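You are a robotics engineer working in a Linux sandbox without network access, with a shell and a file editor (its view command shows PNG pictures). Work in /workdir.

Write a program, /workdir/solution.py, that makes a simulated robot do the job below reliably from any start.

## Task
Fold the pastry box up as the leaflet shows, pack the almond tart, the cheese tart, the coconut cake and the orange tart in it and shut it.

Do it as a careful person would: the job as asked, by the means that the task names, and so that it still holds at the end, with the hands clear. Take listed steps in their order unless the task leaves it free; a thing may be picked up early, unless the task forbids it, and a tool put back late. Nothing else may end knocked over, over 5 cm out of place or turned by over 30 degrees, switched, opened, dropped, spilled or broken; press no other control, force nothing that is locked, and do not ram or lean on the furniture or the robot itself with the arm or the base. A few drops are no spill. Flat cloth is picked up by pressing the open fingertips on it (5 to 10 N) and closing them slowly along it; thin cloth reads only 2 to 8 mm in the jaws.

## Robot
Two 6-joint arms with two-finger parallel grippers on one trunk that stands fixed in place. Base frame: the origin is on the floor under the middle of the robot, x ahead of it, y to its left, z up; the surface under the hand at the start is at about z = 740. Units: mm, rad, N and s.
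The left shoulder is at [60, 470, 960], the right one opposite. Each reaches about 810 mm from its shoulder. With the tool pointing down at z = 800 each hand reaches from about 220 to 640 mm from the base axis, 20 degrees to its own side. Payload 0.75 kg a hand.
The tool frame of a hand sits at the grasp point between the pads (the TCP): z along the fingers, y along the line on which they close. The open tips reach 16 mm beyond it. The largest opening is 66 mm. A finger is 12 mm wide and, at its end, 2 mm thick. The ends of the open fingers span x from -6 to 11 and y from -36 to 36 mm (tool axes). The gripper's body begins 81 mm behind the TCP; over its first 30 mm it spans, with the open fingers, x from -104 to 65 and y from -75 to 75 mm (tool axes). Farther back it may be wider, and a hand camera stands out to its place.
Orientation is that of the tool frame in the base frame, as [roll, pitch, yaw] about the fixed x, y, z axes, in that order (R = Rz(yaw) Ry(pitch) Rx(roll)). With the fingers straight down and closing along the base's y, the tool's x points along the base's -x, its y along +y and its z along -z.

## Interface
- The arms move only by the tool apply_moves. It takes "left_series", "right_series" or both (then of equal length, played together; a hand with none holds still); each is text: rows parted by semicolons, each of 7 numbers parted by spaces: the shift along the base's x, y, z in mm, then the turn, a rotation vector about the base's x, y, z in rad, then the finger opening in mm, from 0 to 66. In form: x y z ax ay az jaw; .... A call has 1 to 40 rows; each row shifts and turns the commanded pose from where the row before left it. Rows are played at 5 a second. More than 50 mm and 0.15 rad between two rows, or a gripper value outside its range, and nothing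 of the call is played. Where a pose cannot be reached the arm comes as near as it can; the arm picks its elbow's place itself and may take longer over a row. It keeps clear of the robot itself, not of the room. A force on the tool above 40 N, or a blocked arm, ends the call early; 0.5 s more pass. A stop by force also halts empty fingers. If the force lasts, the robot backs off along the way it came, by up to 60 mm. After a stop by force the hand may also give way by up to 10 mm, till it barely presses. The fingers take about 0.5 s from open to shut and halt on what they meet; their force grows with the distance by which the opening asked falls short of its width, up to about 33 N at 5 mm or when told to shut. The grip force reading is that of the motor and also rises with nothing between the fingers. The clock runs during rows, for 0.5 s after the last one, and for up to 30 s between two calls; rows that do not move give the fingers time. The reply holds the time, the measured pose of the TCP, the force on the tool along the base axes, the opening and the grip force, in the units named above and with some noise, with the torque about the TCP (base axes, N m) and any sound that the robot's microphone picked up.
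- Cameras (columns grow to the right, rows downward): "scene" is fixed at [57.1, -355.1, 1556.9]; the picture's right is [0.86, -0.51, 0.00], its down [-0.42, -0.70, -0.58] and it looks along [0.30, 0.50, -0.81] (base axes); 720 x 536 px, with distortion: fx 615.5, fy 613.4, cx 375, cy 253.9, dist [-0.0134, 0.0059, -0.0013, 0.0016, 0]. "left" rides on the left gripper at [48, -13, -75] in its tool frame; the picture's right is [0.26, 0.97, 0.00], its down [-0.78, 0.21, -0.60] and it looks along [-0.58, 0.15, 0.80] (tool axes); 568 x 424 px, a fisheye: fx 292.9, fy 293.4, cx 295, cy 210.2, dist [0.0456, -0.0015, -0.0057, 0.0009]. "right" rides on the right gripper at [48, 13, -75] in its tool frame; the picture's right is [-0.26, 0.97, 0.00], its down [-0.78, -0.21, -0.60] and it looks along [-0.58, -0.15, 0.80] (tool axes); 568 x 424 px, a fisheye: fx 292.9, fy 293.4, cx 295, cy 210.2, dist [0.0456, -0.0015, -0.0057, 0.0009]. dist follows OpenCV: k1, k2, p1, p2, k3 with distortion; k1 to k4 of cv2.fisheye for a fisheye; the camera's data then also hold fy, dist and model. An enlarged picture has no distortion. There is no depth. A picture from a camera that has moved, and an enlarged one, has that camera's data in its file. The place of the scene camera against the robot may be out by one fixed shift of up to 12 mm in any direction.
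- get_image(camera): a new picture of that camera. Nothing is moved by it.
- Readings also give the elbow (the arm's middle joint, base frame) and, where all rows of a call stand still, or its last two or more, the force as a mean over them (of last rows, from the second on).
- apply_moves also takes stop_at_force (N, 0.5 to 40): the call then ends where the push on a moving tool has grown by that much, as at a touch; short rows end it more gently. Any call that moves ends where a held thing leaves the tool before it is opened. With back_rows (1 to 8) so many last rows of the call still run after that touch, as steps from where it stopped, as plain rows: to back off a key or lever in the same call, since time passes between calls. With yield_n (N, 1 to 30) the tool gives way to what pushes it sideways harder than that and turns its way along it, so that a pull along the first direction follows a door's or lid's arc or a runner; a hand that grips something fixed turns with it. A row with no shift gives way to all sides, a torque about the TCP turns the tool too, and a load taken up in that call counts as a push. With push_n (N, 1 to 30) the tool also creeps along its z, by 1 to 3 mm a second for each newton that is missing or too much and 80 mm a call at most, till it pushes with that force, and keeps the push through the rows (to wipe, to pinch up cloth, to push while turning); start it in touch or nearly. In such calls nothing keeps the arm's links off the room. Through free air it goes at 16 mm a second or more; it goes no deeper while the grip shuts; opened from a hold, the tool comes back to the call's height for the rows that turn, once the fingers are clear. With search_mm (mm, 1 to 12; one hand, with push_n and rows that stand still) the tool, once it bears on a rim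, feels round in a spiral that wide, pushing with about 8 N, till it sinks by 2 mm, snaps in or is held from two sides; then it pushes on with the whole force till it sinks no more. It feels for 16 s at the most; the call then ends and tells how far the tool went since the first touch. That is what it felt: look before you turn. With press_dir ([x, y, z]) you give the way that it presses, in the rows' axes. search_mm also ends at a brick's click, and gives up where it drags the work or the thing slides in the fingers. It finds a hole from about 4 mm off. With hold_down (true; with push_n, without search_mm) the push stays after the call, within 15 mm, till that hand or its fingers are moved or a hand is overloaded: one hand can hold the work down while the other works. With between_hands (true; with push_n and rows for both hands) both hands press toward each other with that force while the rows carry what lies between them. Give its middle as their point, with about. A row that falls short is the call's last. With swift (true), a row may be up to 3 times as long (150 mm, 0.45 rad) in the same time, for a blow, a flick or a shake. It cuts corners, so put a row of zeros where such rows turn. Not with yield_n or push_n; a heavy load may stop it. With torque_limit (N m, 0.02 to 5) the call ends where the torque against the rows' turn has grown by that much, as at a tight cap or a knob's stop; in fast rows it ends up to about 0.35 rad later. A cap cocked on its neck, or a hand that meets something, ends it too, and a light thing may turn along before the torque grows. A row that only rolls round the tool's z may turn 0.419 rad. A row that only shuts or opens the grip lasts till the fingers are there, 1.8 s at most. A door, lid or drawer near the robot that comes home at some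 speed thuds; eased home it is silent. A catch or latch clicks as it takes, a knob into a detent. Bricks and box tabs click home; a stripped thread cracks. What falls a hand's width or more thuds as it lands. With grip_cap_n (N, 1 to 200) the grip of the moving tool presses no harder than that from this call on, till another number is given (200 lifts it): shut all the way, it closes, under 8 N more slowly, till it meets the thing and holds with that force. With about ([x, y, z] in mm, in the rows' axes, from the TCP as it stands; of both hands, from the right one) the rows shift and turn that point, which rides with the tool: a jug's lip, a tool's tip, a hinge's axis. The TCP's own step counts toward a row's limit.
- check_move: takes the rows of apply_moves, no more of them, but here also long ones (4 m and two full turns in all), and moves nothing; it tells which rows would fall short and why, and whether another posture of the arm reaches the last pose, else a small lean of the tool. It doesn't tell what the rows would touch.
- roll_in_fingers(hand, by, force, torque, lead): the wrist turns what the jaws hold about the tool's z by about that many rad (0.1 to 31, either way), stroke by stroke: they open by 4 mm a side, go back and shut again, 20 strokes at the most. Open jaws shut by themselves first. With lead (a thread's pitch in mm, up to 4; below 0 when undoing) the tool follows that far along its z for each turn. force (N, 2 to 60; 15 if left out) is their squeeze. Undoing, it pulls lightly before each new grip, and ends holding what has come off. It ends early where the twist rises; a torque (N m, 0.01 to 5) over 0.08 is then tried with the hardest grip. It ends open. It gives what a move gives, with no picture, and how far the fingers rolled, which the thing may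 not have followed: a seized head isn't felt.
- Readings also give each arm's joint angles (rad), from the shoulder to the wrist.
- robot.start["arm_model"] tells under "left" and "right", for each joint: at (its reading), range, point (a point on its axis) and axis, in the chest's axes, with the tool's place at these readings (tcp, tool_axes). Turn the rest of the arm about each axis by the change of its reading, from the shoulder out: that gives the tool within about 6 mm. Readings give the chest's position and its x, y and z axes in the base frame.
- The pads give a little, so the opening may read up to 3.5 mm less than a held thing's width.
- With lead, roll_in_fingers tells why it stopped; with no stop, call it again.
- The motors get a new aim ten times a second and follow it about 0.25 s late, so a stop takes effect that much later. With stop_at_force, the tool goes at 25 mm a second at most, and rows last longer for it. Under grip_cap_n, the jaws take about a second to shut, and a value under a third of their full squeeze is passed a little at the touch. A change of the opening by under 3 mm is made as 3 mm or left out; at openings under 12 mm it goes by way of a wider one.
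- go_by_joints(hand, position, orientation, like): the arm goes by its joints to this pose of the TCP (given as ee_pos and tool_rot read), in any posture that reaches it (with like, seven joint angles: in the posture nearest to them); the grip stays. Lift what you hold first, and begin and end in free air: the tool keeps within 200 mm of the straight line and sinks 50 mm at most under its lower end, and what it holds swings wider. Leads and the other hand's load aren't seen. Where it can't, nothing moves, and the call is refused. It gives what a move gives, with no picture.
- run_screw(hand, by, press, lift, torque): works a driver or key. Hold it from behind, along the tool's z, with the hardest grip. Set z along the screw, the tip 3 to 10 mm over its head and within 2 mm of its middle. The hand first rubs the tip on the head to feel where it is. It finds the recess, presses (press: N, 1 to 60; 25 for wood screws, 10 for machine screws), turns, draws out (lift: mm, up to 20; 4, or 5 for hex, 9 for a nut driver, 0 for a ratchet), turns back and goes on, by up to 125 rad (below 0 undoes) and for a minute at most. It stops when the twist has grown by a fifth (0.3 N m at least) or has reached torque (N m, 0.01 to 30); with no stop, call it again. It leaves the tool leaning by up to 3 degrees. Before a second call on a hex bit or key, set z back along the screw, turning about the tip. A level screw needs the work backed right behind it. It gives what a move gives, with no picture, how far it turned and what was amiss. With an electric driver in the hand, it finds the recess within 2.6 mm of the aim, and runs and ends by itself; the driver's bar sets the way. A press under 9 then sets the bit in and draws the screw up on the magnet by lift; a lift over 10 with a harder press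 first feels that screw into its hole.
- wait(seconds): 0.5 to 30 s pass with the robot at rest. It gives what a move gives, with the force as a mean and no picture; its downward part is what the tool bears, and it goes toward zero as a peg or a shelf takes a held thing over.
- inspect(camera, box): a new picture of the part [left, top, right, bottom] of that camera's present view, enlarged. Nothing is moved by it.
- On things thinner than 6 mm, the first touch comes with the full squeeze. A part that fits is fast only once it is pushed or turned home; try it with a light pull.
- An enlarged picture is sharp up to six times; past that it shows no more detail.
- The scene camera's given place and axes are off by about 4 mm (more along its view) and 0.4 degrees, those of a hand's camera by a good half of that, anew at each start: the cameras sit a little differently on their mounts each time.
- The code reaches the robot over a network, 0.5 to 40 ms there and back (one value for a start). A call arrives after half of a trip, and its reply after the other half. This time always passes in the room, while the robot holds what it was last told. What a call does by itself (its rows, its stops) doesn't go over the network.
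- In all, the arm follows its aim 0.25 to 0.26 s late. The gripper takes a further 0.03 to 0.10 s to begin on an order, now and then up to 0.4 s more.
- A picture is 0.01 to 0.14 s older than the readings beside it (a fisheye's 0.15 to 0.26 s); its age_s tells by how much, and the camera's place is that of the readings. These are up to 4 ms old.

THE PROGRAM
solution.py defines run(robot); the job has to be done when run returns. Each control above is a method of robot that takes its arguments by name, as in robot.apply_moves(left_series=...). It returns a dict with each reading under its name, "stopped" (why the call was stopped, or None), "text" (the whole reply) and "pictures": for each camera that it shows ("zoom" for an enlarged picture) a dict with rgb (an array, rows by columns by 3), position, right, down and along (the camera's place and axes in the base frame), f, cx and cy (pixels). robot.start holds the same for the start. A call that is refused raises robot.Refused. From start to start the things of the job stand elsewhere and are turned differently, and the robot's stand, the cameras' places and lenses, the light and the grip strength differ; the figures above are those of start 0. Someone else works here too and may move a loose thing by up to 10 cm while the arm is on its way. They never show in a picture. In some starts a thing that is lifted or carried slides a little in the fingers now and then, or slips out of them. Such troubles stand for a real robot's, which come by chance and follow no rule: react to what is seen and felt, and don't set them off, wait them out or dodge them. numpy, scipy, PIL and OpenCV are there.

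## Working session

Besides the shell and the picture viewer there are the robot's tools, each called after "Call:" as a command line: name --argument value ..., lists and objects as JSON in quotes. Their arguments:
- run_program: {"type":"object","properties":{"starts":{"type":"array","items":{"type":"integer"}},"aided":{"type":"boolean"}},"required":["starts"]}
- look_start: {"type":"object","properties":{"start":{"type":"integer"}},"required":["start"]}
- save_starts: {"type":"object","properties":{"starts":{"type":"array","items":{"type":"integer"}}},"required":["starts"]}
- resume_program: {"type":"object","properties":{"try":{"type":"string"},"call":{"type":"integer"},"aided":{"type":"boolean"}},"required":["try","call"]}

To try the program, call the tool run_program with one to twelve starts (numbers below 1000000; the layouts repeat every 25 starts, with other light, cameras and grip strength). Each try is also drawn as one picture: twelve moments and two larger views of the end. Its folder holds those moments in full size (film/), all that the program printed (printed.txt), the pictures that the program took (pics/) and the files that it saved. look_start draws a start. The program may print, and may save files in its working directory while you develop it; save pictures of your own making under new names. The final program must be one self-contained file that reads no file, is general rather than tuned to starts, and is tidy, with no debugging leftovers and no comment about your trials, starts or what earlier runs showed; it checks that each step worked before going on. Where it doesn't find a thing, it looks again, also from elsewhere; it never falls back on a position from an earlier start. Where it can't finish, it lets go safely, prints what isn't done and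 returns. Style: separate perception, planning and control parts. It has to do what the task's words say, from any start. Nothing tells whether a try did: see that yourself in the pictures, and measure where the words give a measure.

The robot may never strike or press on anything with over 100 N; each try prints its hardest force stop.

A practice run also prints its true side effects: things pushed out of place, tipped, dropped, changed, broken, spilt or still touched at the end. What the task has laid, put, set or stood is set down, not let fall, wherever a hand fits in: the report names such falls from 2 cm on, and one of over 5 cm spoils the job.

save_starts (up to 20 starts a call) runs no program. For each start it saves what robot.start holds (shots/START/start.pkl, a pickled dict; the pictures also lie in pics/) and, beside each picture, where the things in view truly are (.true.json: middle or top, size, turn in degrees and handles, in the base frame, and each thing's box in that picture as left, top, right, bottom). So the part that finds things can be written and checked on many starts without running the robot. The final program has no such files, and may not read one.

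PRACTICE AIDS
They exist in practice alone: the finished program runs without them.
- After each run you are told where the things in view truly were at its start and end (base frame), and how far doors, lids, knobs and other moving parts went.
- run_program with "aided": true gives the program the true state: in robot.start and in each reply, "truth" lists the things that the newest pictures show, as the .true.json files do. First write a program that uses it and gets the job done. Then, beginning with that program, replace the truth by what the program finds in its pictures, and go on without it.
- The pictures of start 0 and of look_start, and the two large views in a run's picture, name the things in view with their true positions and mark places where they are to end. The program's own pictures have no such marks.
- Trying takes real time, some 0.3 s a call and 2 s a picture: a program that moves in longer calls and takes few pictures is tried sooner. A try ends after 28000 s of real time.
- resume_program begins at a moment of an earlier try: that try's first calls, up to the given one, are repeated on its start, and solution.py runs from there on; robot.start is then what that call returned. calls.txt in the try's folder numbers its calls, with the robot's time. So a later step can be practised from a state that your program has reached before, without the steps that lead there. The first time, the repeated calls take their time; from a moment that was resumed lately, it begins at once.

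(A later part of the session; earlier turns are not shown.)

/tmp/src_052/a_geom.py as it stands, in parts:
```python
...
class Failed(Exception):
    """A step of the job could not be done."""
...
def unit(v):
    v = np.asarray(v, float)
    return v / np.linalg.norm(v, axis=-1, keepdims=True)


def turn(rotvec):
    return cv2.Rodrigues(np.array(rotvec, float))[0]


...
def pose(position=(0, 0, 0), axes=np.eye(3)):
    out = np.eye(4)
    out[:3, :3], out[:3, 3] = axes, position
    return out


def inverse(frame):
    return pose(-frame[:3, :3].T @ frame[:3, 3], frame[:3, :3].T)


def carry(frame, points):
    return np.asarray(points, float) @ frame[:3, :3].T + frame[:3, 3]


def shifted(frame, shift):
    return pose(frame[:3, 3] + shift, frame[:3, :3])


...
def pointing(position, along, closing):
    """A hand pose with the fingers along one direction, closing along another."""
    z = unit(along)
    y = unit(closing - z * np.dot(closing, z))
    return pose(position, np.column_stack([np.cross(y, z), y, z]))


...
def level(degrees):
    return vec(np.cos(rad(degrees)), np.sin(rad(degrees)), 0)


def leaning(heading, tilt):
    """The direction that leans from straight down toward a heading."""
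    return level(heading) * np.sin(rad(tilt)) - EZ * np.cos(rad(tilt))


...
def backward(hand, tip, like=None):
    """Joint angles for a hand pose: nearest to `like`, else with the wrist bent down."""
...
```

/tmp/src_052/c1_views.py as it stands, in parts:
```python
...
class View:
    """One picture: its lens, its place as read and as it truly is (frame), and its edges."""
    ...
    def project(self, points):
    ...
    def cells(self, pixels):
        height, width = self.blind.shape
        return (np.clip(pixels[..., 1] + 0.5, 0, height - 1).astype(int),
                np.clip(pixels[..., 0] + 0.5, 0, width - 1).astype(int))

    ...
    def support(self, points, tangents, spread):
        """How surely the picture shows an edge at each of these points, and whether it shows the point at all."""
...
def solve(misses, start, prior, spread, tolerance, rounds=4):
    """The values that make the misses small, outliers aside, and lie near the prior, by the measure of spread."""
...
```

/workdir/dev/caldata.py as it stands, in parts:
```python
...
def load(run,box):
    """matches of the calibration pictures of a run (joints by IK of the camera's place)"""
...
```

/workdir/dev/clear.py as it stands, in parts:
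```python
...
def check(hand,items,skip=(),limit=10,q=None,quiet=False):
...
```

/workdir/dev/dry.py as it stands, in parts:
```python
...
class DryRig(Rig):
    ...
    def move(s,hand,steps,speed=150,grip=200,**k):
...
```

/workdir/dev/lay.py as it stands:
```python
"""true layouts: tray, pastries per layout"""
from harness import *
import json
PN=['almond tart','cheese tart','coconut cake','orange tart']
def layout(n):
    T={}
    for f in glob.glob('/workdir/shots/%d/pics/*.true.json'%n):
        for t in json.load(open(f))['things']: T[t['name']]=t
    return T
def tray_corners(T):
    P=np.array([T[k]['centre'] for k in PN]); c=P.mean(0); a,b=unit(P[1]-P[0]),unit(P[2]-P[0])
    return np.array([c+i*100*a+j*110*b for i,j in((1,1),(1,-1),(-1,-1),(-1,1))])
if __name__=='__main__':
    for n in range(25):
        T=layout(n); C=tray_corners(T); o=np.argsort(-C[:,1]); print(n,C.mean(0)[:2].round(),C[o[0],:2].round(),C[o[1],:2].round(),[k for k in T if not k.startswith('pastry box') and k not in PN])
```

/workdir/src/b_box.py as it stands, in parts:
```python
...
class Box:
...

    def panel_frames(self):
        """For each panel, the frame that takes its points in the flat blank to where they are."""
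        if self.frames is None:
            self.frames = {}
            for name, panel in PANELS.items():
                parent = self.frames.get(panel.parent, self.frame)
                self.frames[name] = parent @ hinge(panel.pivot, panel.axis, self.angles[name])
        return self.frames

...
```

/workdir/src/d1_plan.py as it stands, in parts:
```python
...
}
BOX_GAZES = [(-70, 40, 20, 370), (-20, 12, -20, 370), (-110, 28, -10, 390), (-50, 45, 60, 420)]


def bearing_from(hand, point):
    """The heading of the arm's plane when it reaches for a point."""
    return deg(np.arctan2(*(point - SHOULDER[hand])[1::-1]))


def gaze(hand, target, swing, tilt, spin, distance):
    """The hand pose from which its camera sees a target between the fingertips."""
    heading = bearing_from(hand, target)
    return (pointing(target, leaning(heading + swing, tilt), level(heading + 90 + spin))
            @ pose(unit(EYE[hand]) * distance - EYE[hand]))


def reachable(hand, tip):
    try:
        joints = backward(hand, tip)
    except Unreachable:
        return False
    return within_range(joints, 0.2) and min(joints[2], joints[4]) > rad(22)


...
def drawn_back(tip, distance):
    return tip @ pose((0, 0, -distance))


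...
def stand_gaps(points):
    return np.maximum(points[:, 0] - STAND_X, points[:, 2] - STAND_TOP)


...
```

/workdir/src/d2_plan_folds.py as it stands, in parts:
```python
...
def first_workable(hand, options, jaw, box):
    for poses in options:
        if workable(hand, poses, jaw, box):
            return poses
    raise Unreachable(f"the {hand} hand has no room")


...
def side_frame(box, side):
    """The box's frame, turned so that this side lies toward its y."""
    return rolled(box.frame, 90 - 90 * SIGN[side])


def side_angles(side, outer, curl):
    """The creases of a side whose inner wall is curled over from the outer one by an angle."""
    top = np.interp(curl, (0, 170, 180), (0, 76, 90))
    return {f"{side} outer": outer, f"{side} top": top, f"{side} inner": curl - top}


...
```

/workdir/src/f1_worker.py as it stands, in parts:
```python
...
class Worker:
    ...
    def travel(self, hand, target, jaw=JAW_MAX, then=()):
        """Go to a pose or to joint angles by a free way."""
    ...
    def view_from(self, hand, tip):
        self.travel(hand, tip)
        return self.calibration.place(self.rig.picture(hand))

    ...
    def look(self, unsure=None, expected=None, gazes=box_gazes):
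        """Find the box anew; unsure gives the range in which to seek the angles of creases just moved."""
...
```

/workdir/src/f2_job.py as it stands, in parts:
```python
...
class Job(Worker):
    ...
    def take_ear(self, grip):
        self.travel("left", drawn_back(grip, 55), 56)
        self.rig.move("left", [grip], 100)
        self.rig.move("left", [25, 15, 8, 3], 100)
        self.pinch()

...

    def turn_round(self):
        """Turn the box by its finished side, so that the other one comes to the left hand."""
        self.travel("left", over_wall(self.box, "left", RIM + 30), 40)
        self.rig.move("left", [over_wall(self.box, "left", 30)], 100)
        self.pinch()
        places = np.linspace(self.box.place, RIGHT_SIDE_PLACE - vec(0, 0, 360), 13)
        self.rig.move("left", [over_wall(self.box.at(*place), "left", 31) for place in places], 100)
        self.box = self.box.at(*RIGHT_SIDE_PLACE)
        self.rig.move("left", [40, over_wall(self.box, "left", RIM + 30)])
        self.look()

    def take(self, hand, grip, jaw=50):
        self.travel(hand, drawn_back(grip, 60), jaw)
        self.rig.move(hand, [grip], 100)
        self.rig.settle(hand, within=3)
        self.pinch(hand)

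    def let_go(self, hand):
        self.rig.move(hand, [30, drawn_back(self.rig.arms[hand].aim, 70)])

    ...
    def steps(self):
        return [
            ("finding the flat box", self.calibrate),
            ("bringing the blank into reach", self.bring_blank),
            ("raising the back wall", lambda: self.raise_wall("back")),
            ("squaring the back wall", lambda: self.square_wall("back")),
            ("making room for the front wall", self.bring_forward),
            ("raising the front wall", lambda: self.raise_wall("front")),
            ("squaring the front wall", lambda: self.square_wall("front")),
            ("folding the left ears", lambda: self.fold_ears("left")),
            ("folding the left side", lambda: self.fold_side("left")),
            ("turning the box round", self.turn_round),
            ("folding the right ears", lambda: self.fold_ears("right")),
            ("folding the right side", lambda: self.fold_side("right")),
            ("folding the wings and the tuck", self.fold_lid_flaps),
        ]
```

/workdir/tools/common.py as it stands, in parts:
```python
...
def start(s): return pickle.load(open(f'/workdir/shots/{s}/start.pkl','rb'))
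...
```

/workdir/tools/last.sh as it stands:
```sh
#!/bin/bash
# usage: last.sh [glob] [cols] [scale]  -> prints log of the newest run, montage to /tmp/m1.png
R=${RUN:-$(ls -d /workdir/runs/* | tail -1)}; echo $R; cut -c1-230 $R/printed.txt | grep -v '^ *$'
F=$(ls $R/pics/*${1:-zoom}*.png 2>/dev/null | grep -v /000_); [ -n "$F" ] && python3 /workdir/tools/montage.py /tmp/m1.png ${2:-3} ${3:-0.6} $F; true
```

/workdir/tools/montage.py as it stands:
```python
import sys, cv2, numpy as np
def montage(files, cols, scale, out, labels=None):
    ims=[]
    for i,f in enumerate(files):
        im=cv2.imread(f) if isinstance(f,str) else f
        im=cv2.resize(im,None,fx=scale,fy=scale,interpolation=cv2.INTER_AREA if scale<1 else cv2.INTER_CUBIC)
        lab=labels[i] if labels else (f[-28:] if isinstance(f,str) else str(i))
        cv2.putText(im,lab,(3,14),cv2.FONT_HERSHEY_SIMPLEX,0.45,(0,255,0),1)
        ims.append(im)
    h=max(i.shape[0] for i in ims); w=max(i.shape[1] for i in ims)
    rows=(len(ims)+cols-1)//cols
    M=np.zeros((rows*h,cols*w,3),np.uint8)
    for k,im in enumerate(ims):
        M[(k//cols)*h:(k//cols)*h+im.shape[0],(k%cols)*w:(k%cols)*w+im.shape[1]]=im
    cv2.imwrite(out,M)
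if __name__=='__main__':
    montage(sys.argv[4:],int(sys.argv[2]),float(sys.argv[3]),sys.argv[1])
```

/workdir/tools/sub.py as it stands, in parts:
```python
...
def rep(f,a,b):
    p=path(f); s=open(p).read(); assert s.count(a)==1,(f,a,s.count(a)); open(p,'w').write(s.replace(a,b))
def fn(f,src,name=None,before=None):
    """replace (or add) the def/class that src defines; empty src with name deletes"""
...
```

Call:
resume_program --try "058_start3" --call 334 --aided true

```text
start 3: the program ran to its end; ended at 794 s after 52 calls; force stops 0; side effects: none; picture: runs/061_start3/film.png
truly, at the start (base frame, mm): pastry box middle [356.0, 138.0, 741.0], turned -75.0 degrees; almond tart middle [341.0, -297.0, 755.0], turned 82.0 degrees; pastry box inside top [360.0, 139.0, 743.0], turned -75.0 degrees; cheese tart middle [430.0, -310.0, 755.0], turned 122.0 degrees; coconut cake middle [355.0, -198.0, 755.0], turned 162.0 degrees; orange tart middle [444.0, -211.0, 755.0], turned -158.0 degrees; small baking tray middle [392.0, -254.0, 745.0], turned -8.0 degrees; red staff t-shirt middle [438.0, -487.0, 784.0], its own corners (two of the hem, then the upper outer ends) [[429.0, -393.0, 744.0], [457.0, -497.0, 742.0], [308.0, -406.0, 752.0], [497.0, -417.0, 741.0]], the middle of its top edge [405.0, -598.0, 745.0], 12% lying open; pastry box right front ear middle [293.0, -3.0, 741.0], turned to -0.0 degrees (shut 90.0, open 0.0); pastry box front wall middle [262.0, 113.0, 741.0], turned to 0.0 degrees (shut 90.0, open 0.0); pastry box right outer wall middle [387.0, 18.0, 741.0], turned to 0.0 degrees (shut 90.0, open 0.0); pastry box right wall top middle [396.0, -15.0, 741.0], turned to 0.0 degrees (shut 90.0, open 0.0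); pastry box right inner wall middle [404.0, -47.0, 741.0], turned to 0.0 degrees (shut 90.0, open 0.0); pastry box right back ear middle [479.0, 46.0, 741.0], turned to 0.0 degrees (shut 90.0, open 0.0); pastry box left front ear middle [233.0, 229.0, 741.0], turned to -0.0 degrees (shut 90.0, open 0.0); pastry box back wall middle [450.0, 162.0, 741.0], turned to -0.0 degrees (shut 90.0, open 0.0)
truly, at the end (base frame, mm): pastry box middle [369.0, 207.0, 741.0], turned 75.0 degrees; almond tart middle [341.0, -297.0, 755.0], turned 82.0 degrees; pastry box inside top [365.0, 208.0, 743.0], turned 75.0 degrees; cheese tart middle [430.0, -310.0, 755.0], turned 122.0 degrees; orange tart middle [444.0, -211.0, 755.0], turned -158.0 degrees; pastry box left wall top middle [346.0, 120.0, 802.0], turned to 93.5 degrees (shut 90.0, open 0.0); pastry box right wall top middle [392.0, 294.0, 803.0], turned to 80.1 degrees (shut 90.0, open 0.0); pastry box left lid wing middle [287.0, 143.0, 873.0], turned to 87.7 degrees (shut 90.0, open 0.0); pastry box right lid wing middle [329.0, 302.0, 873.0], turned to 92.6 degrees (shut 90.0, open 0.0); pastry box left outer wall middle [345.0, 117.0, 772.0], turned to 89.6 degrees (shut 90.0, open 0.0); pastry box left inner wall middle [347.0, 124.0, 772.0], turned to 85.8 degrees (shut 90.0, open 0.0); pastry box right inner wall middle [391.0, 291.0, 774.0], turned to 99.2 degrees (shut 90.0, open 0.0); pastry box right outer wall middle [393.0, 298.0, 772.0], turned to 89.6 degrees (shut 90.0, open 0.0); pastry box tuck flap middle [289.0, 229.0, 948.0], turned to 55.7 degrees (shut 90.0, open 0.0); pastry box front wall middle [433.0, 190.0, 772.0], turned to 90.6 degrees (shut 90.0, open 0.0); pastry box lid middle [288.0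, 229.0, 865.0], turned to -14.3 degrees (shut 90.0, open 0.0)
truly, parts that move: pastry box right front ear turns from 90 (shut) to 0 (open) degrees: -0 at the start, -0 to -0 on the way, -0 at the end; pastry box front wall turns from 90 (shut) to 0 (open) degrees: 0 at the start, 0 to 91 on the way, 90.6 at the end; pastry box right outer wall turns from 90 (shut) to 0 (open) degrees: 0 at the start, 0 to 89.6 on the way, 89.6 at the end; pastry box right wall top turns from 90 (shut) to 0 (open) degrees: 0 at the start, 0 to 80.1 on the way, 80.1 at the end; pastry box right inner wall turns from 90 (shut) to 0 (open) degrees: 0 at the start, 0 to 99.2 on the way, 99.2 at the end; pastry box right back ear turns from 90 (shut) to 0 (open) degrees: 0 at the start, 0 to 89.6 on the way, 89.6 at the end; pastry box left front ear turns from 90 (shut) to 0 (open) degrees: -0 at the start, -0 to -0 on the way, -0 at the end; pastry box back wall turns from 90 (shut) to 0 (open) degrees: -0 at the start, -0 to 90.4 on the way, 89.3 at the end
```

```bash
cd /workdir; tools/last.sh | tail -32
```

```text
  344 l [51 -80 147] e[-0 -9 -1] F5 j45.4 box=(372,200,744,162,2) lid=5.8 Rw=108.9
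  345 l [52 -74 147] e[1 -3 -1] F5 j45.4 Rw=121.2
  346 l [53 -71 148] e[2 0 -0] F9 j45.4 Rw=126.1
  347 l [53 -51 148] e[-0 1 0] F12 j21.6 box=(361,205,742,164,0) Rw=154.6
  348 wait l [54 -50 148] e[1 2 1] F6 j21.4 
  349 l [60 -95 149] e[2 7 1] F11 j51.1 Rw=93.7
  350 l [54 -144 200] e[0 4 0] F6 j51.1 
  351 r [51 112 264] e[-2 3 0] F17 j30.0 
  353 l [59 -57 220] e[3 -3 -1] F5 j51.1 
  354 l [58 -55 220] e[2 -1 -1] F4 j51.1 
  355 l [58 -55 220] e[2 -1 -1] F4 j1.9 
  357 r [58 111 144] e[-5 1 1] F13 j49.9 
  358 r [64 109 144] e[1 -1 1] F11 j49.9 
  359 r [64 109 144] e[1 -1 1] F11 j1.9 
  360 r [52 107 143] e[-0 -0 1] F19 j1.9 Lw=20.5
  361 r [30 152 193] e[-1 1 1] F17 j30.0 
  362 r [105 114 152] e[3 -1 -0] F13 j52.4 
  363 r [50 76 145] e[-1 5 -2] F20 j46.2 box=(369,215,742,169,0) tuck=-1.5 Lw=91.1
  364 r [50 71 148] e[-1 -0 0] F20 j46.2 Lw=100.6
  365 r [50 53 147] e[-4 1 -1] F21 j21.8 box=(366,212,742,166,0) Lw=143.6
  366 r [53 51 148] e[0 -1 -0] F14 j21.4 box=(364,210,742,165,0) Lw=148.3
  367 wait l [57 -58 219] e[0 -4 -2] F4 j1.9 
  368 r [64 96 151] e[6 -5 2] F19 j50.4 box=(361,207,742,165,0) Lw=88.3
  369 r [56 143 203] e[2 -5 2] F16 j50.4 
  372 r [-64 40 45] e[3 2 -1] F4 j2.5 box=(365,205,742,165,0) lid=4.0 tuck=0.3
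  373 r [-63 42 45] e[0 -25 55] F23 j2.5 
  374 l [120 -52 183] e[-0 2 3] F12 j1.9 B=86.2 lid=-29.9 tuck=95.8
  375 wait l [119 -52 183] e[-2 2 4] F11 j1.9 
  376 l [98 -53 207] e[1 1 0] F12 j1.9 B=88.0 lid=-18.0 tuck=55.8
  377 l [75 -109 240] e[4 0 -2] F10 j30.0 
  386 LOOK 0.78 [366.8 204.6 165.4] [369. 207. 165.] F=91 B=90 lid=-15 tuck=54(56) LF=90 RF=90 LB=90 RB=90 Lo=90 Lt=90(94) Li=90(86) Ro=90 Rt=90(80) Ri=90(99) Lw=87 Rw=92 0.6s
== ck 13 call 386 t 793.8
```

```bash
cd /workdir; ls shots | wc -l; python3 - <<'E'
import cv2,json,numpy as np
ims=[]
for n in range(25):
    im=cv2.imread('shots/%d/pics/000_scene.png'%n); T={t['name']:t for t in json.load(open('shots/%d/pics/000_scene.true.json'%n))['things']}
    b=T.get('small baking tray',{'box':[450,250,650,450]})['box']; u,v=(b[0]+b[2])//2,(b[1]+b[3])//2
    c=cv2.getRectSubPix(im,(230,230),(u,v)); cv2.putText(c,str(n),(3,16),0,.6,(0,255,0),2); ims.append(c)
cv2.imwrite('/tmp/m1.png',np.vstack([np.hstack(ims[i:i+5]) for i in range(0,25,5)]))
E
```

```text
25
```

View /tmp/m1.png

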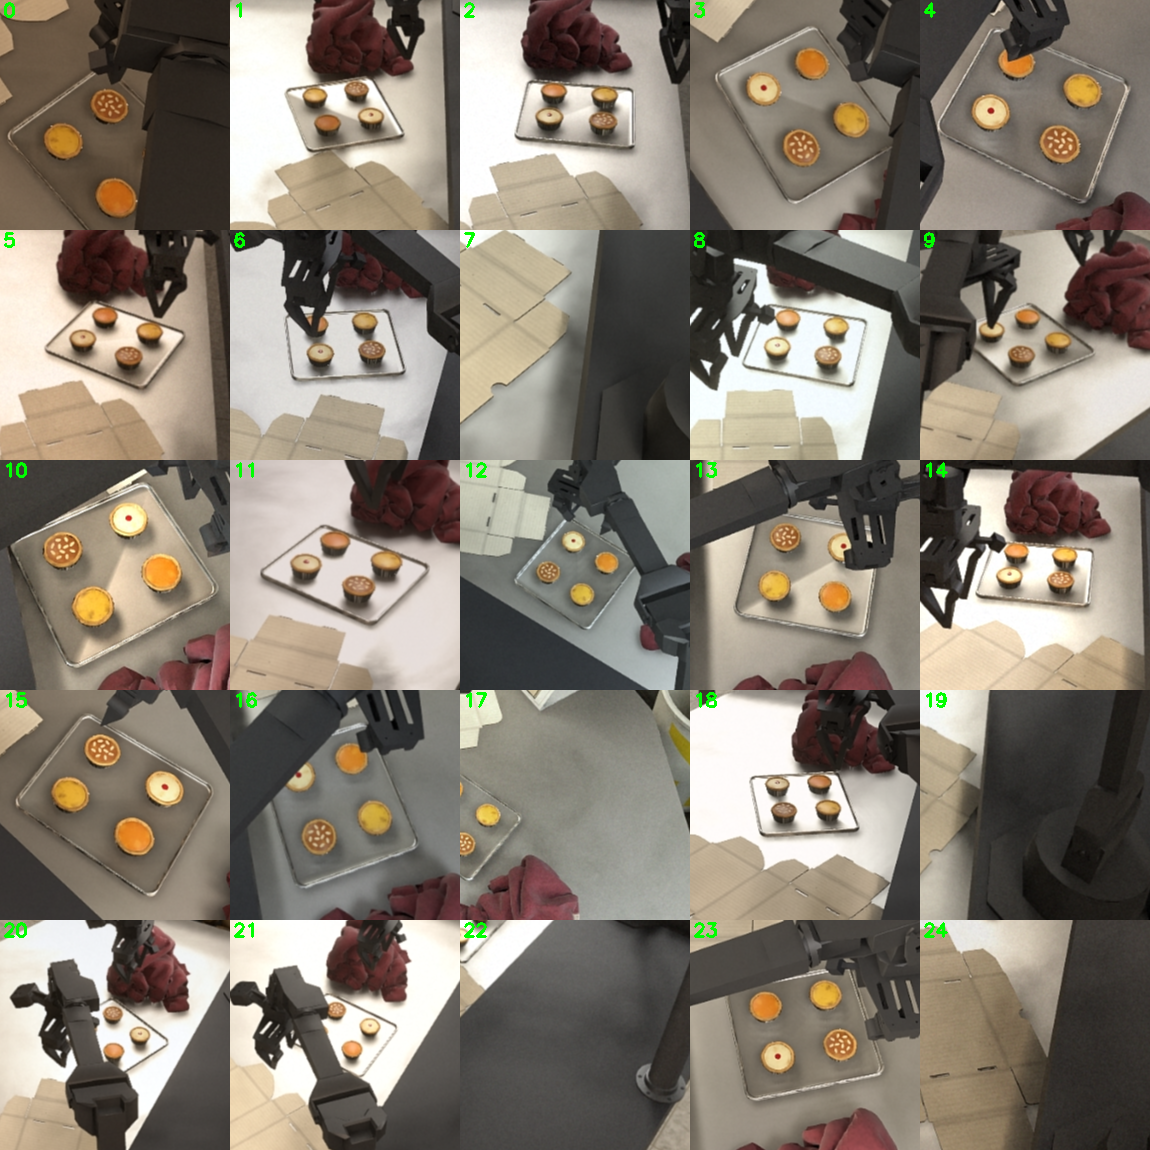

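```bash
cd /workdir; python3 tools/montage.py /tmp/m1.png 4 0.5 shots/{0,1,3,7,8,9,12,14,15,18,21,23}/pics/000_right.png
```

```text
(no output)
```

View /tmp/m1.png

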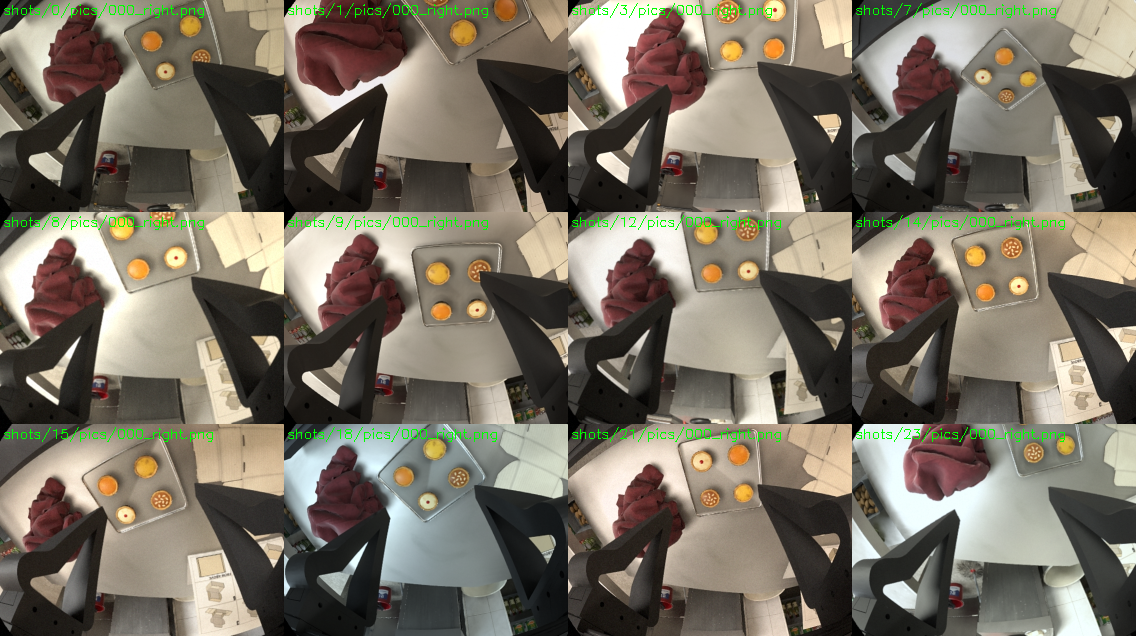

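```bash
cd /workdir; cat > src/c3_find_pastries.py <<'E'
# ---------------------------------------------------------------------------
# Perception: the pastries, which are golden discs when seen from above
# ---------------------------------------------------------------------------

PASTRY_RADIUS, PASTRY_HEIGHT, TRAY_FLOOR = 26.0, 21.0, 4.0
SPOKES = np.array([level(angle) for angle in range(0, 360, 10)])


def goldenness(view, points):
    """How golden the picture is at these points; not a number where it doesn't show them."""
    _, green, blue = np.moveaxis(view.rgb, -1, 0)
    pixels = view.project(points)
    values = ndimage.map_coordinates(np.log((green + 25) / (blue + 25)), np.moveaxis(pixels, -1, 0)[::-1], order=1)
    return np.where(view.blind[view.cells(pixels)], np.nan, values)


def fit_rim(view, centre):
    """The middle of the golden disc about a point, its radius, and the share of its rim that shows."""
    radii = PASTRY_RADIUS + np.arange(-6, 6, 0.2)
    for _ in range(2):
        profile = goldenness(view, centre + SPOKES[:, None] * radii[:, None])
        drop = np.nan_to_num(-ndimage.gaussian_filter1d(profile, 4, axis=1, order=1))
        seen = drop.max(1) > 0.003
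        rim = (centre + SPOKES * radii[drop.argmax(1), None])[seen, :2]

        def misses(values):
            return np.linalg.norm(rim - values[:2], axis=1) - values[2]

        values = prior = vec(*centre[:2], PASTRY_RADIUS)
        for tolerance in (3, 1):
            values = solve(misses, values, prior, vec(10, 10, 2), tolerance)
        centre = vec(*values[:2], centre[2])
    return centre, values[2], np.sum(np.abs(misses(values)) < 1.5) / len(SPOKES)


def find_pastries(view, around, reach, floor=TRAY_FLOOR):
    """The middles of the tops of the pastries that stand within reach of a point, the clearest first."""
    shifts = np.arange(-reach - 40, reach + 41, 2.0)
    grid = np.stack(np.meshgrid(around[0] + shifts, around[1] + shifts, [TABLE + floor + PASTRY_HEIGHT], indexing="ij"), -1)[:, :, 0]
    gold = goldenness(view, grid)
    inner, outer = (np.array([np.roll(gold, np.rint(-spoke[:2] * radius / 2).astype(int), (0, 1)) for spoke in SPOKES[::2]])
                    for radius in (PASTRY_RADIUS - 3.5, PASTRY_RADIUS + 4.5))
    score = np.percentile(np.nan_to_num(inner - outer), 25, axis=0)[20:-20, 20:-20]
    peaks = np.argwhere((score == ndimage.maximum_filter(score, 31)) & (score > 0.06))
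    fits = [fit_rim(view, grid[tuple(peak + 20)]) for peak in peaks[np.argsort(-score[tuple(peaks.T)])]]
    return [(centre, radius, shown, score[tuple(p)]) for (centre, radius, shown), p in zip(fits, peaks[np.argsort(-score[tuple(peaks.T)])])]
E
cat > /tmp/t3.py <<'E'
from lay import *
for n in range(25):
    T=layout(n); P=np.array([T[k]['centre'] for k in PN]); st=pickle.load(open('/workdir/shots/%d/start.pkl'%n,'rb'))
    v=View(st['pictures']['right'],'right'); t=time.time(); F=find_pastries(v,(420,-180),300)
    print(n,'%.1fs'%(time.time()-t),' | '.join('%s d%.0f r%.1f s%.2f c%.2f'%(PN[np.linalg.norm(P[:,:2]-c[:2],axis=1).argmin()][:3],np.linalg.norm(P[:,:2]-c[:2],axis=1).min(),r,s,sc) for c,r,s,sc in F))
E
tools/py /tmp/t3.py
cat > /tmp/t4.py <<'E'
from lay import *
for n in range(25):
    T=layout(n); P=np.array([T[k]['centre'] for k in PN]); best=(1e9,)
    for x in range(270,420,10):
      for sw in (-20,-10,0,10,20):
        for y in range(0,260,4):
            h=bearing_from('right',vec(x,y,0))+sw; b=Box(x,y,h); L=np.abs(carry(inverse(b.frame),P))[:,:2]-(68,95)
            if np.linalg.norm(np.maximum(L,0),axis=1).min()>88 and carry(b.frame,[(68,95,0),(-68,95,0)])[:,0].min()>STAND_X+8:
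                best=min(best,(round(np.hypot(x-60,y+470)),x,y,sw)); break
    print(n,best,end='; ')
E
tools/py /tmp/t4.py
```

```text
0 0.1s che d30 r24.8 s0.78 c0.39 | ora d27 r24.3 s0.83 c0.34 | coc d33 r26.1 s1.00 c0.29
1 0.1s che d6 r24.7 s0.75 c0.38
2 0.1s che d27 r26.4 s0.97 c0.41 | ora d31 r24.7 s0.75 c0.40 | alm d27 r25.8 s0.83 c0.33 | coc d28 r26.3 s1.00 c0.32
3 0.1s ora d25 r24.4 s0.86 c0.39 | che d26 r24.3 s0.89 c0.36 | alm d22 r26.2 s0.78 c0.32 | coc d25 r27.2 s0.69 c0.08
4 0.1s che d5 r25.7 s0.94 c0.42 | coc d7 r25.7 s1.00 c0.39 | ora d6 r25.9 s0.64 c0.39 | alm d8 r26.2 s0.97 c0.38
5 0.1s ora d24 r24.6 s0.81 c0.41 | che d20 r26.1 s0.81 c0.39 | alm d22 r26.2 s0.92 c0.34 | coc d24 r27.2 s0.94 c0.27
6 0.1s che d6 r25.1 s0.86 c0.38 | ora d11 r24.6 s0.81 c0.35 | alm d7 r25.3 s0.97 c0.34 | coc d10 r25.8 s1.00 c0.28
7 0.1s ora d22 r24.1 s0.75 c0.34 | che d27 r24.4 s0.89 c0.34 | alm d31 r25.0 s0.97 c0.28 | coc d24 r25.7 s0.97 c0.27
8 0.1s che d11 r26.1 s0.92 c0.38 | ora d6 r25.2 s0.78 c0.38 | coc d5 r26.3 s1.00 c0.31
9 0.1s che d13 r25.0 s0.86 c0.41 | ora d15 r25.3 s0.89 c0.37 | coc d13 r27.2 s0.89 c0.28 | alm d12 r26.9 s0.72 c0.13
10 0.1s ora d4 r24.3 s0.67 c0.36
11 0.1s che d24 r24.6 s0.72 c0.39 | ora d24 r25.0 s0.78 c0.36 | alm d24 r25.7 s0.97 c0.35 | coc d27 r25.9 s0.97 c0.30
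12 0.1s che d27 r25.7 s0.78 c0.35 | alm d20 r26.0 s1.00 c0.35 | ora d33 r23.8 s0.89 c0.32 | coc d24 r25.5 s0.83 c0.28
13 0.1s ora d12 r25.3 s0.58 c0.35 | coc d10 r26.4 s1.00 c0.32
14 0.1s ora d17 r23.2 s0.89 c0.40 | che d12 r22.8 s0.81 c0.38 | alm d15 r26.5 s1.00 c0.33 | coc d18 r27.3 s0.94 c0.27
15 0.1s che d3 r25.7 s0.72 c0.37 | ora d5 r25.3 s0.81 c0.36 | alm d1 r26.4 s0.89 c0.32 | coc d4 r26.7 s0.97 c0.27
16 0.1s ora d11 r24.3 s0.75 c0.40 | che d11 r25.4 s0.94 c0.40 | alm d13 r25.7 s1.00 c0.35
17 0.1s ora d33 r25.7 s0.89 c0.42 | che d32 r25.7 s0.92 c0.40 | coc d32 r26.0 s0.97 c0.38 | alm d34 r25.8 s0.97 c0.35
18 0.1s che d4 r25.7 s0.78 c0.38 | ora d10 r25.5 s0.92 c0.38 | alm d6 r26.0 s1.00 c0.34 | coc d11 r26.2 s1.00 c0.29
19 0.1s ora d18 r24.7 s0.81 c0.36 | che d20 r24.6 s0.92 c0.35 | alm d18 r24.9 s1.00 c0.32 | coc d15 r25.1 s1.00 c0.32
20 0.1s che d5 r25.7 s0.89 c0.43 | ora d6 r26.0 s0.75 c0.40 | coc d7 r25.8 s1.00 c0.39 | alm d7 r26.5 s0.97 c0.37
21 0.1s che d3 r24.6 s0.83 c0.38 | ora d4 r25.7 s0.75 c0.36 | coc d6 r25.6 s1.00 c0.33 | alm d3 r26.1 s0.81 c0.32
22 0.1s che d15 r25.2 s0.81 c0.39 | alm d16 r26.1 s0.97 c0.34 | coc d18 r25.8 s1.00 c0.33
23 0.1s che d10 r24.3 s0.78 c0.36 | alm d8 r26.6 s0.97 c0.32
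24 0.1s che d11 r25.7 s0.81 c0.41 | ora d12 r25.8 s0.72 c0.37 | alm d15 r26.8 s0.94 c0.31 | coc d14 r26.2 s1.00 c0.31
0 (553, 300, 28, 20); 1 (600, 300, 80, 20); 2 (528, 300, 0, 20); 3 (528, 300, 0, 20); 4 (575, 310, 48, -20); 5 (615, 300, 96, 20); 6 (633, 300, 116, 20); 7 (633, 300, 116, 20); 8 (648, 300, 132, 20); 9 (528, 300, 0, 20); 10 (531, 300, 4, 20); 11 (607, 300, 88, 20); 12 (611, 300, 92, 20); 13 (528, 300, 0, 20); 14 (582, 300, 60, 20); 15 (663, 300, 148, 20); 16 (528, 300, 0, 20); 17 (611, 300, 92, 20); 18 (528, 300, 0, 20); 19 (585, 300, 64, 20); 20 (528, 300, 0, 20); 21 (589, 300, 68, 20); 22 (528, 300, 0, 20); 23 (528, 300, 0, 20); 24 (589, 300, 68, 20); 
```

```bash
cd /workdir; cat > /tmp/e.py <<'E'
from sub import *
fn('c3','''
def fit_rim(view, centre):
    """The middle of the golden disc about a point, its radius, and the share of its rim that shows."""
    radii = PASTRY_RADIUS + np.arange(-7, 7, 0.2)
    for _ in range(2):
        profile = goldenness(view, centre + SPOKES[:, None] * radii[:, None])
        drop = np.nan_to_num(-ndimage.gaussian_filter1d(np.minimum(profile, profile[:, -1:] + 0.28), 4, axis=1, order=1))
        rim = (centre + SPOKES * radii[drop.argmax(1), None])[drop.max(1) > 0.003, :2]

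        def misses(values):
            return np.linalg.norm(rim - values[:2], axis=1) - values[2]

        values = prior = vec(*centre[:2], PASTRY_RADIUS)
        for tolerance in (3, 1):
            values = solve(misses, values, prior, vec(10, 10, 2), tolerance)
        centre = vec(*values[:2], centre[2])
    return centre, values[2], np.sum(np.abs(misses(values)) < 1.5) / len(SPOKES)
''')
fn('c3','''
def find_pastries(view, around, reach):
    """The middles of the tops of the pastries that stand within reach of a point."""
    grid = level_grid(around, reach + 32, 2.0) + EZ * PASTRY_TOP
    gold = goldenness(view, grid)
    inner, outer = (np.array([np.roll(gold, np.rint(-spoke[:2] * radius / 2).astype(int), (0, 1)) for spoke in SPOKES[::2]])
                    for radius in (PASTRY_RADIUS - 3.5, PASTRY_RADIUS + 4.5))
    score = np.percentile(np.nan_to_num(inner - outer), 25, axis=0)[16:-16, 16:-16]
    peaks = (score == ndimage.maximum_filter(score, 31)) & (score > 0.06)
    fits = [fit_rim(view, centre) for centre in grid[16:-16, 16:-16][peaks]]
    return [centre for centre, _, shown in fits if shown > 0.55]
''')
fn('c3','''
def find_tray(view, around):
    """Points along the rim of the tray that lies about a point."""
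    corners = vec((1, 1, 0), (1, -1, 0), (-1, -1, 0), (-1, 1, 0)) * TRAY_SIZE / 2
    rim = np.linspace(corners, np.roll(corners, -1, 0), 12, endpoint=False).reshape(-1, 3)
    tangents = np.tile(unit(np.roll(corners, -1, 0) - corners), (12, 1))
    middles = level_grid(around, 45, 5.0).reshape(-1, 1, 3) + EZ * (TABLE + TRAY_SIZE[2])
    turns = [turn(EZ * rad(angle)).T for angle in range(0, 180, 3)]
    scores = np.array([view.support(middles + rim @ axes, tangents @ axes, 2)[0].mean(1) for axes in turns])
    angle, place = np.unravel_index(scores.argmax(), scores.shape)
    return middles[place] + rim @ turns[angle]
''')
rep('c3','PASTRY_RADIUS, PASTRY_HEIGHT, TRAY_FLOOR = 26.0, 21.0, 4.0','PASTRY_RADIUS, PASTRY_TOP, TRAY_SIZE = 26.0, TABLE + 24, vec(200, 220, 10)')
fn('a_','''
def level_grid(around, reach, step):
    """A square of points about a point, at height zero."""
    shifts = np.arange(-reach, reach + step / 2, step)
    return np.stack(np.meshgrid(around[0] + shifts, around[1] + shifts, [0.0], indexing="ij"), -1)[:, :, 0]
''',before='leaning')
E
tools/py /tmp/e.py; cat > /tmp/t3.py <<'E'
from lay import *
ims=[]
for n in range(25):
    T=layout(n); P=np.array([T[k]['centre'] for k in PN]); st=pickle.load(open('/workdir/shots/%d/start.pkl'%n,'rb'))
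    v=View(st['pictures']['right'],'right'); t=time.time(); F=find_pastries(v,(420,-180),300)
    if len(F)==4:
        R=find_tray(v,np.mean(F,0)); C=tray_corners(T)-P.mean(0)
        e=[np.linalg.norm((R[:4]-np.mean(F,0)-c)[:,:2],axis=1).min() for c in C]
        print(n,'%.1fs'%(time.time()-t),np.array([fit_rim(v,c)[1] for c in F]),np.array(e).round())
E
tools/py /tmp/t3.py
```

```text
2 0.3s [27.1 26.2 26.5 26.9] [0. 0. 0. 0.]
3 0.3s [26.5 27.6 26.  27. ] [13.  9.  2. 10.]
4 0.3s [26.2 26.5 26.7 27. ] [13.  4.  4. 13.]
5 0.3s [26.7 26.5 27.4 27.5] [4. 5. 6. 5.]
6 0.3s [25.8 26.2 26.  26.3] [4. 4. 4. 4.]
7 0.3s [25.9 25.8 25.9 25.7] [ 3. 11. 13.  8.]
9 0.3s [26.9 27.1 26.9 27.6] [5. 5. 5. 5.]
11 0.3s [26.7 26.  26.6 26.2] [2. 2. 2. 2.]
12 0.3s [26.1 26.3 25.2 25.7] [21. 24. 15.  7.]
14 0.3s [27.1 26.7 27.5 27.5] [ 6.  6. 12. 12.]
15 0.3s [26.3 26.5 26.6 26.9] [11. 11. 11. 11.]
17 0.3s [26.6 26.3 27.2 26.9] [1. 1. 1. 1.]
18 0.3s [26.2 26.2 26.3 26.5] [9. 9. 9. 9.]
19 0.3s [25.5 25.7 25.7 26. ] [11. 11.  9.  9.]
20 0.3s [26.5 26.4 26.9 26.9] [4. 4. 4. 4.]
21 0.3s [26.  26.2 26.4 26.4] [0. 0. 0. 0.]
24 0.3s [26.6 26.6 27.3 27.2] [6. 6. 4. 4.]
```

```bash
cd /workdir; cat > src/d3_plan_packing.py <<'E'
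# ---------------------------------------------------------------------------
# Planning: packing the box and shutting it
# ---------------------------------------------------------------------------

# Where the pastries go on the box's floor, back row first, and how far the hand then leans away from the lid.
SPOTS = [((33, 33), 30), ((33, -33), 30), ((-28, 33), 11), ((-28, -33), 11)]


def packing_place(tray, pastries):
    """The place clear of the tray and the stand where the box faces the right shoulder from nearest by."""
    options = []
    for x, y, swing in itertools.product(range(285, 380, 5), range(40, 240, 4), range(-15, 21, 5)):
        box = Box(x, y, bearing_from("right", vec(x, y, 0)) + swing)
        outside = np.abs(carry(inverse(box.frame), [*tray, *pastries]))[:, :2] - (WALL_X, OUTER_Y)
        room = np.linalg.norm(np.maximum(outside, 0), axis=1) - ([0] * len(tray) + [PASTRY_RADIUS] * len(pastries))
        if room.min() > 15 and stand_gaps(carry(box.frame, [(WALL_X, OUTER_Y, 0), (-WALL_X, OUTER_Y, 0)])).min() > 16:
            spots = carry(box.frame, [(*spot, 0) for spot, _ in SPOTS])
            options.append((np.linalg.norm((spots - SHOULDER["right"])[:, :2], axis=1).max(), box.place))
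    if not options:
        raise Failed("there is no room for the box beside the tray")
    return min(options)[1]


def having_pastry(top, heading, tilt):
    """The pose of the hand that has a pastry by the rim of its top."""
    return pointing(top - 2 * EZ, leaning(heading, tilt), level(heading + 90)) @ pose((-1.7, 0, 11))


def picking(box, top, tilt):
    """Poses in which the right hand looks at a pastry from close by, and has it."""
    grips = [having_pastry(top, bearing_from("right", top) + swing, tilt) for swing in (0, 20, 40, 60, -20)]
    return first_workable("right", ([drawn_back(grip, 75), grip] for grip in grips), JAW_MAX, box)


def placing(box, spot, tilt):
    """Poses in which the right hand has a pastry above the box, just over its spot, and on it."""
    down = box.frame @ having_pastry(vec(*spot, PASTRY_TOP - TABLE), 0, tilt)
    over = shifted(down, 26 * EZ)
    return drawn_back(over, 62), over, down
E
cat > /tmp/e.py <<'E'
from sub import *
fn('d2','''
def over_wall(box, side, height, spot=None):
    """The pose of the hand astride a finished side."""
    x, lean = spot or ROLLING_SPOT[side]
    return side_frame(box, side) @ pointing((x, EAR_Y, height), leaning(0, lean), EY)
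''')
fn('f2','''
    def slide_box(self, side, places, spot=None):
        """Take the box by a finished side and slide it through some places."""
        self.take("left", over_wall(self.box, side, 30, spot), 44)
        marks = [self.box.place, *places]
        way = [self.box.at(*place) for a, b in zip(marks, marks[1:]) for place in np.linspace(a, b, 2 + int(abs(a[2] - b[2]) / 15))[1:]]
        self.rig.move("left", [over_wall(box, side, 31, spot) for box in way], 100)
        self.box = way[-1]
        self.let_go("left")
''',before='turn_round')
fn('f2','''
    def turn_round(self):
        """Turn the box, so that its other side comes to the left hand."""
        self.slide_box("left", [RIGHT_SIDE_PLACE - vec(0, 0, 360)])
        self.box = self.box.at(*RIGHT_SIDE_PLACE)
        self.look()
''')
fn('f2','''
    def survey(self, count):
        """Find this many pastries outside the box."""
        found = []
        for target in TRAY_TARGETS:
            view = self.view_from("right", table_gaze(target))
            for top in find_pastries(view, target, 260):
                if not self.box.contains(top) and all(np.linalg.norm(top - other) > 40 for other in found):
                    found.append(top)
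            if len(found) >= count:
                return found
        raise Failed("a pastry is not to be seen")
''',before='steps')
fn('f2','''
    def bring_to_tray(self):
        self.pastries = self.survey(len(SPOTS))
        middle = np.mean(self.pastries, 0)
        place = packing_place(find_tray(self.view_from("right", table_gaze(middle)), middle), self.pastries)
        self.slide_box("right", [(335, 205, place[2]), place], (32, 0))
        self.travel("left", PARKED["left"])
        self.look(gazes=packing_gazes)
''',before='steps')
fn('b_','''
    def contains(self, point):
        return PANELS["floor"].outside(carry(inverse(self.frame), point)) < 0
''',before='panel_frames')
rep('d1','''(-50, 45, 60, 420)]
''','''(-50, 45, 60, 420)]
TRAY_TARGETS = [(420, -180), (330, -120), (520, -120), (340, -290), (520, -290), (420, 20)]
''')
fn('d1','''
def packing_gazes(box):
    """Hands and their poses for looking at the box from its front, which faces the right shoulder."""
    return [("right", gaze("right", carry(box.frame, (20, 0, 50)), *spec)) for spec in
            ((-15, 30, -15, 330), (35, 30, 35, 330), (10, 45, 0, 400), (60, 25, 60, 400))]
''',before='drawn_back')
fn('d1','''
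def table_gaze(target):
    """The right hand's pose for looking down on the table about a point."""
    return gaze("right", vec(*target[:2], TABLE), 0, -8, 0, 430)
''',before='drawn_back')
rep('f2','''self.fold_lid_flaps),
''','''self.fold_lid_flaps),
            ("bringing the box to the tray", self.bring_to_tray),
''')
E
tools/py /tmp/e.py; cat > /tmp/t4.py <<'E'
from lay import *
from clear import *
A={"front":90,"back":90,"lid":-14,"tuck":56,"left wing":90,"right wing":90,**{f"{s} {w} ear":90 for s in SIGN for w in END},**side_angles("left",90,180),**side_angles("right",90,180)}
for t in TRAY_TARGETS: print(t,reachable('right',table_gaze(t)),end=' ')
print()
for n in (3,15,8,7,10,9):
    T=layout(n); P=np.array([T[k]['centre'] for k in PN]); P[:,2]=PASTRY_TOP; C=tray_corners(T); rim=np.linspace(C,np.roll(C,-1,0),12).reshape(-1,3)
    t=time.time(); pl=packing_place(rim,P); b=Box(*pl,A); print(n,pl,'%.1fs'%(time.time()-t),[reachable(*g) for g in packing_gazes(b)])
    if n in(3,15):
      for sp,tilt in SPOTS: check('right',[('  %s'%(sp,),p,58,b) for p in placing(b,sp,tilt)])
      check('left',[('  slide',over_wall(x,'right',30,(32,0)),44,x) for x in (b.at(*RIGHT_SIDE_PLACE),b.at(335,205,pl[2]),b)])
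    for p in P:
        for tilt in (30,11):
            try: g=picking(b,p,tilt); print('   ',deg(backward('right',g[1])).round().astype(int),end='')
            except Unreachable: print('   NO',p,end='')
        print()
E
tools/py /tmp/t4.py
```

```text
(420, -180) True (330, -120) True (520, -120) False (340, -290) True (520, -290) True (420, 20) False 
3 (320, 40, np.float64(62.98733465206146)) 0.5s [np.True_, np.True_, np.False_, np.True_]
  (33, 33) [67 34 86 -4 30  7]  d405/tuck 7
  (33, 33) [67 45 77 -4 28  7]  d405/tuck 6 f/left top 7 f/left inner 7 f/left wing 9 d405/lid 9
  (33, 33) [67 48 77 -4 25  7]  f/left inner -1 f/left top 0 f/left outer 0 f/left front ear 2 d405/lid 3 f/floor 7 f/left back ear 8 cube/front 9
  (33, -33) [59 34 86  4 30 -7]  d405/tuck 7
  (33, -33) [59 45 77  4 28 -7]  d405/tuck 6 f/right top 7 f/right inner 7 f/right wing 9 d405/lid 9
  (33, -33) [59 48 77  4 25 -7]  f/right inner -1 f/right top 0 f/right outer 0 f/right front ear 2 d405/lid 3 f/floor 7 f/right back ear 8 cube/front 9
  (-28, 33) [67 36 78 -1 56  4]  
  (-28, 33) [67 43 76 -1 50  4]  
  (-28, 33) [67 46 76 -1 47  4]  f/left inner 1 f/left top 1 f/left front ear 5 f/front 6 f/left outer 7 f/floor 7
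  (-28, -33) [59 36 78  1 56 -4]  
  (-28, -33) [59 43 76  1 50 -4]  
  (-28, -33) [59 46 76  1 47 -4]  f/right inner 1 f/right top 1 f/right front ear 5 f/front 6 f/right outer 7 f/floor 7
  slide [ 29  28 107   0  45  12]  cube/right wing 5
  slide [ 45  38  87   0  55 -72]  cube/right wing 5
  slide [ 57  67  30   0  83 -60] LIMIT cube/right wing 5
    [  32   17  146 -180   13  180]    [ 32  18 133   0  18   0]
    [  23   23  131 -180    4  180]    [ 23  26 116   0  26   0]
    [  43   23  131 -180    4 -180]    [ 43  26 117   0  26   0]
    [ 34  29 117   0   3   0]    [ 34  34 101   0  34   0]
15 (300, 132, np.float64(88.26425900009501)) 0.4s [np.True_, np.True_, np.False_, np.True_]
  (33, 33) [ 68  48  61  14  44 -28]  d405/tuck 7
  (33, 33) [ 69  60  48  14  44 -27]  d405/tuck 6 f/left top 7 f/left inner 7 f/left wing 9 d405/lid 9
  (33, 33) [ 69  63  48  14  42 -27]  f/left inner -1 f/left top 0 f/left outer 0 f/left front ear 2 d405/lid 3 rail/stand 4 f/floor 7 f/left back ear 8 cube/front 9
  (33, -33) [ 62  55  48  17  51 -34]  d405/tuck 7
  (33, -33) [ 63  70  27  15  56 -31] LIMIT d405/tuck 6 f/right top 7 f/right inner 7 f/right wing 9 d405/lid 9
  (33, -33) [ 63  73  27  15  54 -31] LIMIT f/right inner -1 f/right top 0 f/right outer 0 f/right front ear 2 d405/lid 3 f/floor 7 f/right back ear 8 cube/front 9
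  (-28, 33) [ 69  51  49   4  70 -20]  
  (-28, 33) [ 69  59  46   4  65 -20]  
  (-28, 33) [ 69  61  46   4  62 -21]  f/left inner 1 f/left top 1 rail/stand 3 f/left front ear 5 f/front 6 f/left outer 7 f/floor 7
  (-28, -33) [ 63  61  29   5  80 -26]  
  (-28, -33) [ 63  71  22   5  78 -26] LIMIT 
  (-28, -33) [ 63  72  23   5  74 -26] LIMIT f/right inner 1 f/right top 1 f/right front ear 5 f/front 6 f/right outer 7 f/floor 7
  slide [ 29  28 107   0  45  12]  cube/right wing 5
  slide [ 40  38  88   0  54 -52]  cube/right wing 5
  slide [ 49  42  80   0  58 -43]  cube/right wing 5
    [54 42 90  0 18  0]    [54 50 69  0 50  0]
    [ 61  34 106   0   9   0]    [61 40 89  0 40  0]
    [ 46  33 109   0   8   0]    [46 39 91  0 39  0]
    [  53   26  125  180    1 -180]    [ 53  30 109   0  30   0]
8 (300, 112, np.float64(87.59016262850673)) 0.5s [np.True_, np.True_, np.False_, np.True_]
    [ 55  36 103  50  30 -90]    [ 60  39  91  11  43 -50]
    [  47   27  122   66   25 -110]    [ 54  29 111  14  33 -55]
    [54 39 96  0 15  0]    [54 46 76  0 47  0]
    [ 47  31 114   0   5   0]    [47 36 97  0 36  0]
7 (300, 100, np.float64(87.16634582208245)) 0.4s [np.True_, np.True_, np.False_, np.True_]
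    [40 45 85  0 21  0]    [40 54 61  0 54  0]
    [49 48 77  0 25  0]   NO [460. -13. 764.]
    [ 43  32 112   0   6   0]    [43 37 95  0 37  0]
    [ 52  35 105   0  10   0]    [52 41 87  0 41  0]
10 (320, 40, np.float64(62.98733465206146)) 0.5s [np.True_, np.True_, np.False_, np.True_]
   NO [ 247. -181.  764.]   NO [ 247. -181.  764.]
   NO [ 265. -269.  764.]   NO [ 265. -269.  764.]
    [  47   25  127  180    2 -180]    [ 47  28 112   0  28   0]
    [  36   21  137 -180    8  180]    [ 36  23 123   0  23   0]
9 (320, 40, np.float64(62.98733465206146)) 0.5s [np.True_, np.True_, np.False_, np.True_]
    [ 32  35 106   0  10   0]    [32 40 88  0 41  0]
    [ 24  29 119   0   2   0]    [ 24  33 103   0  33   0]
    [26 45 83  0 21  0]    [26 55 59  0 55  0]
    [18 39 97  0 14  0]    [18 45 78  0 46  0]
```

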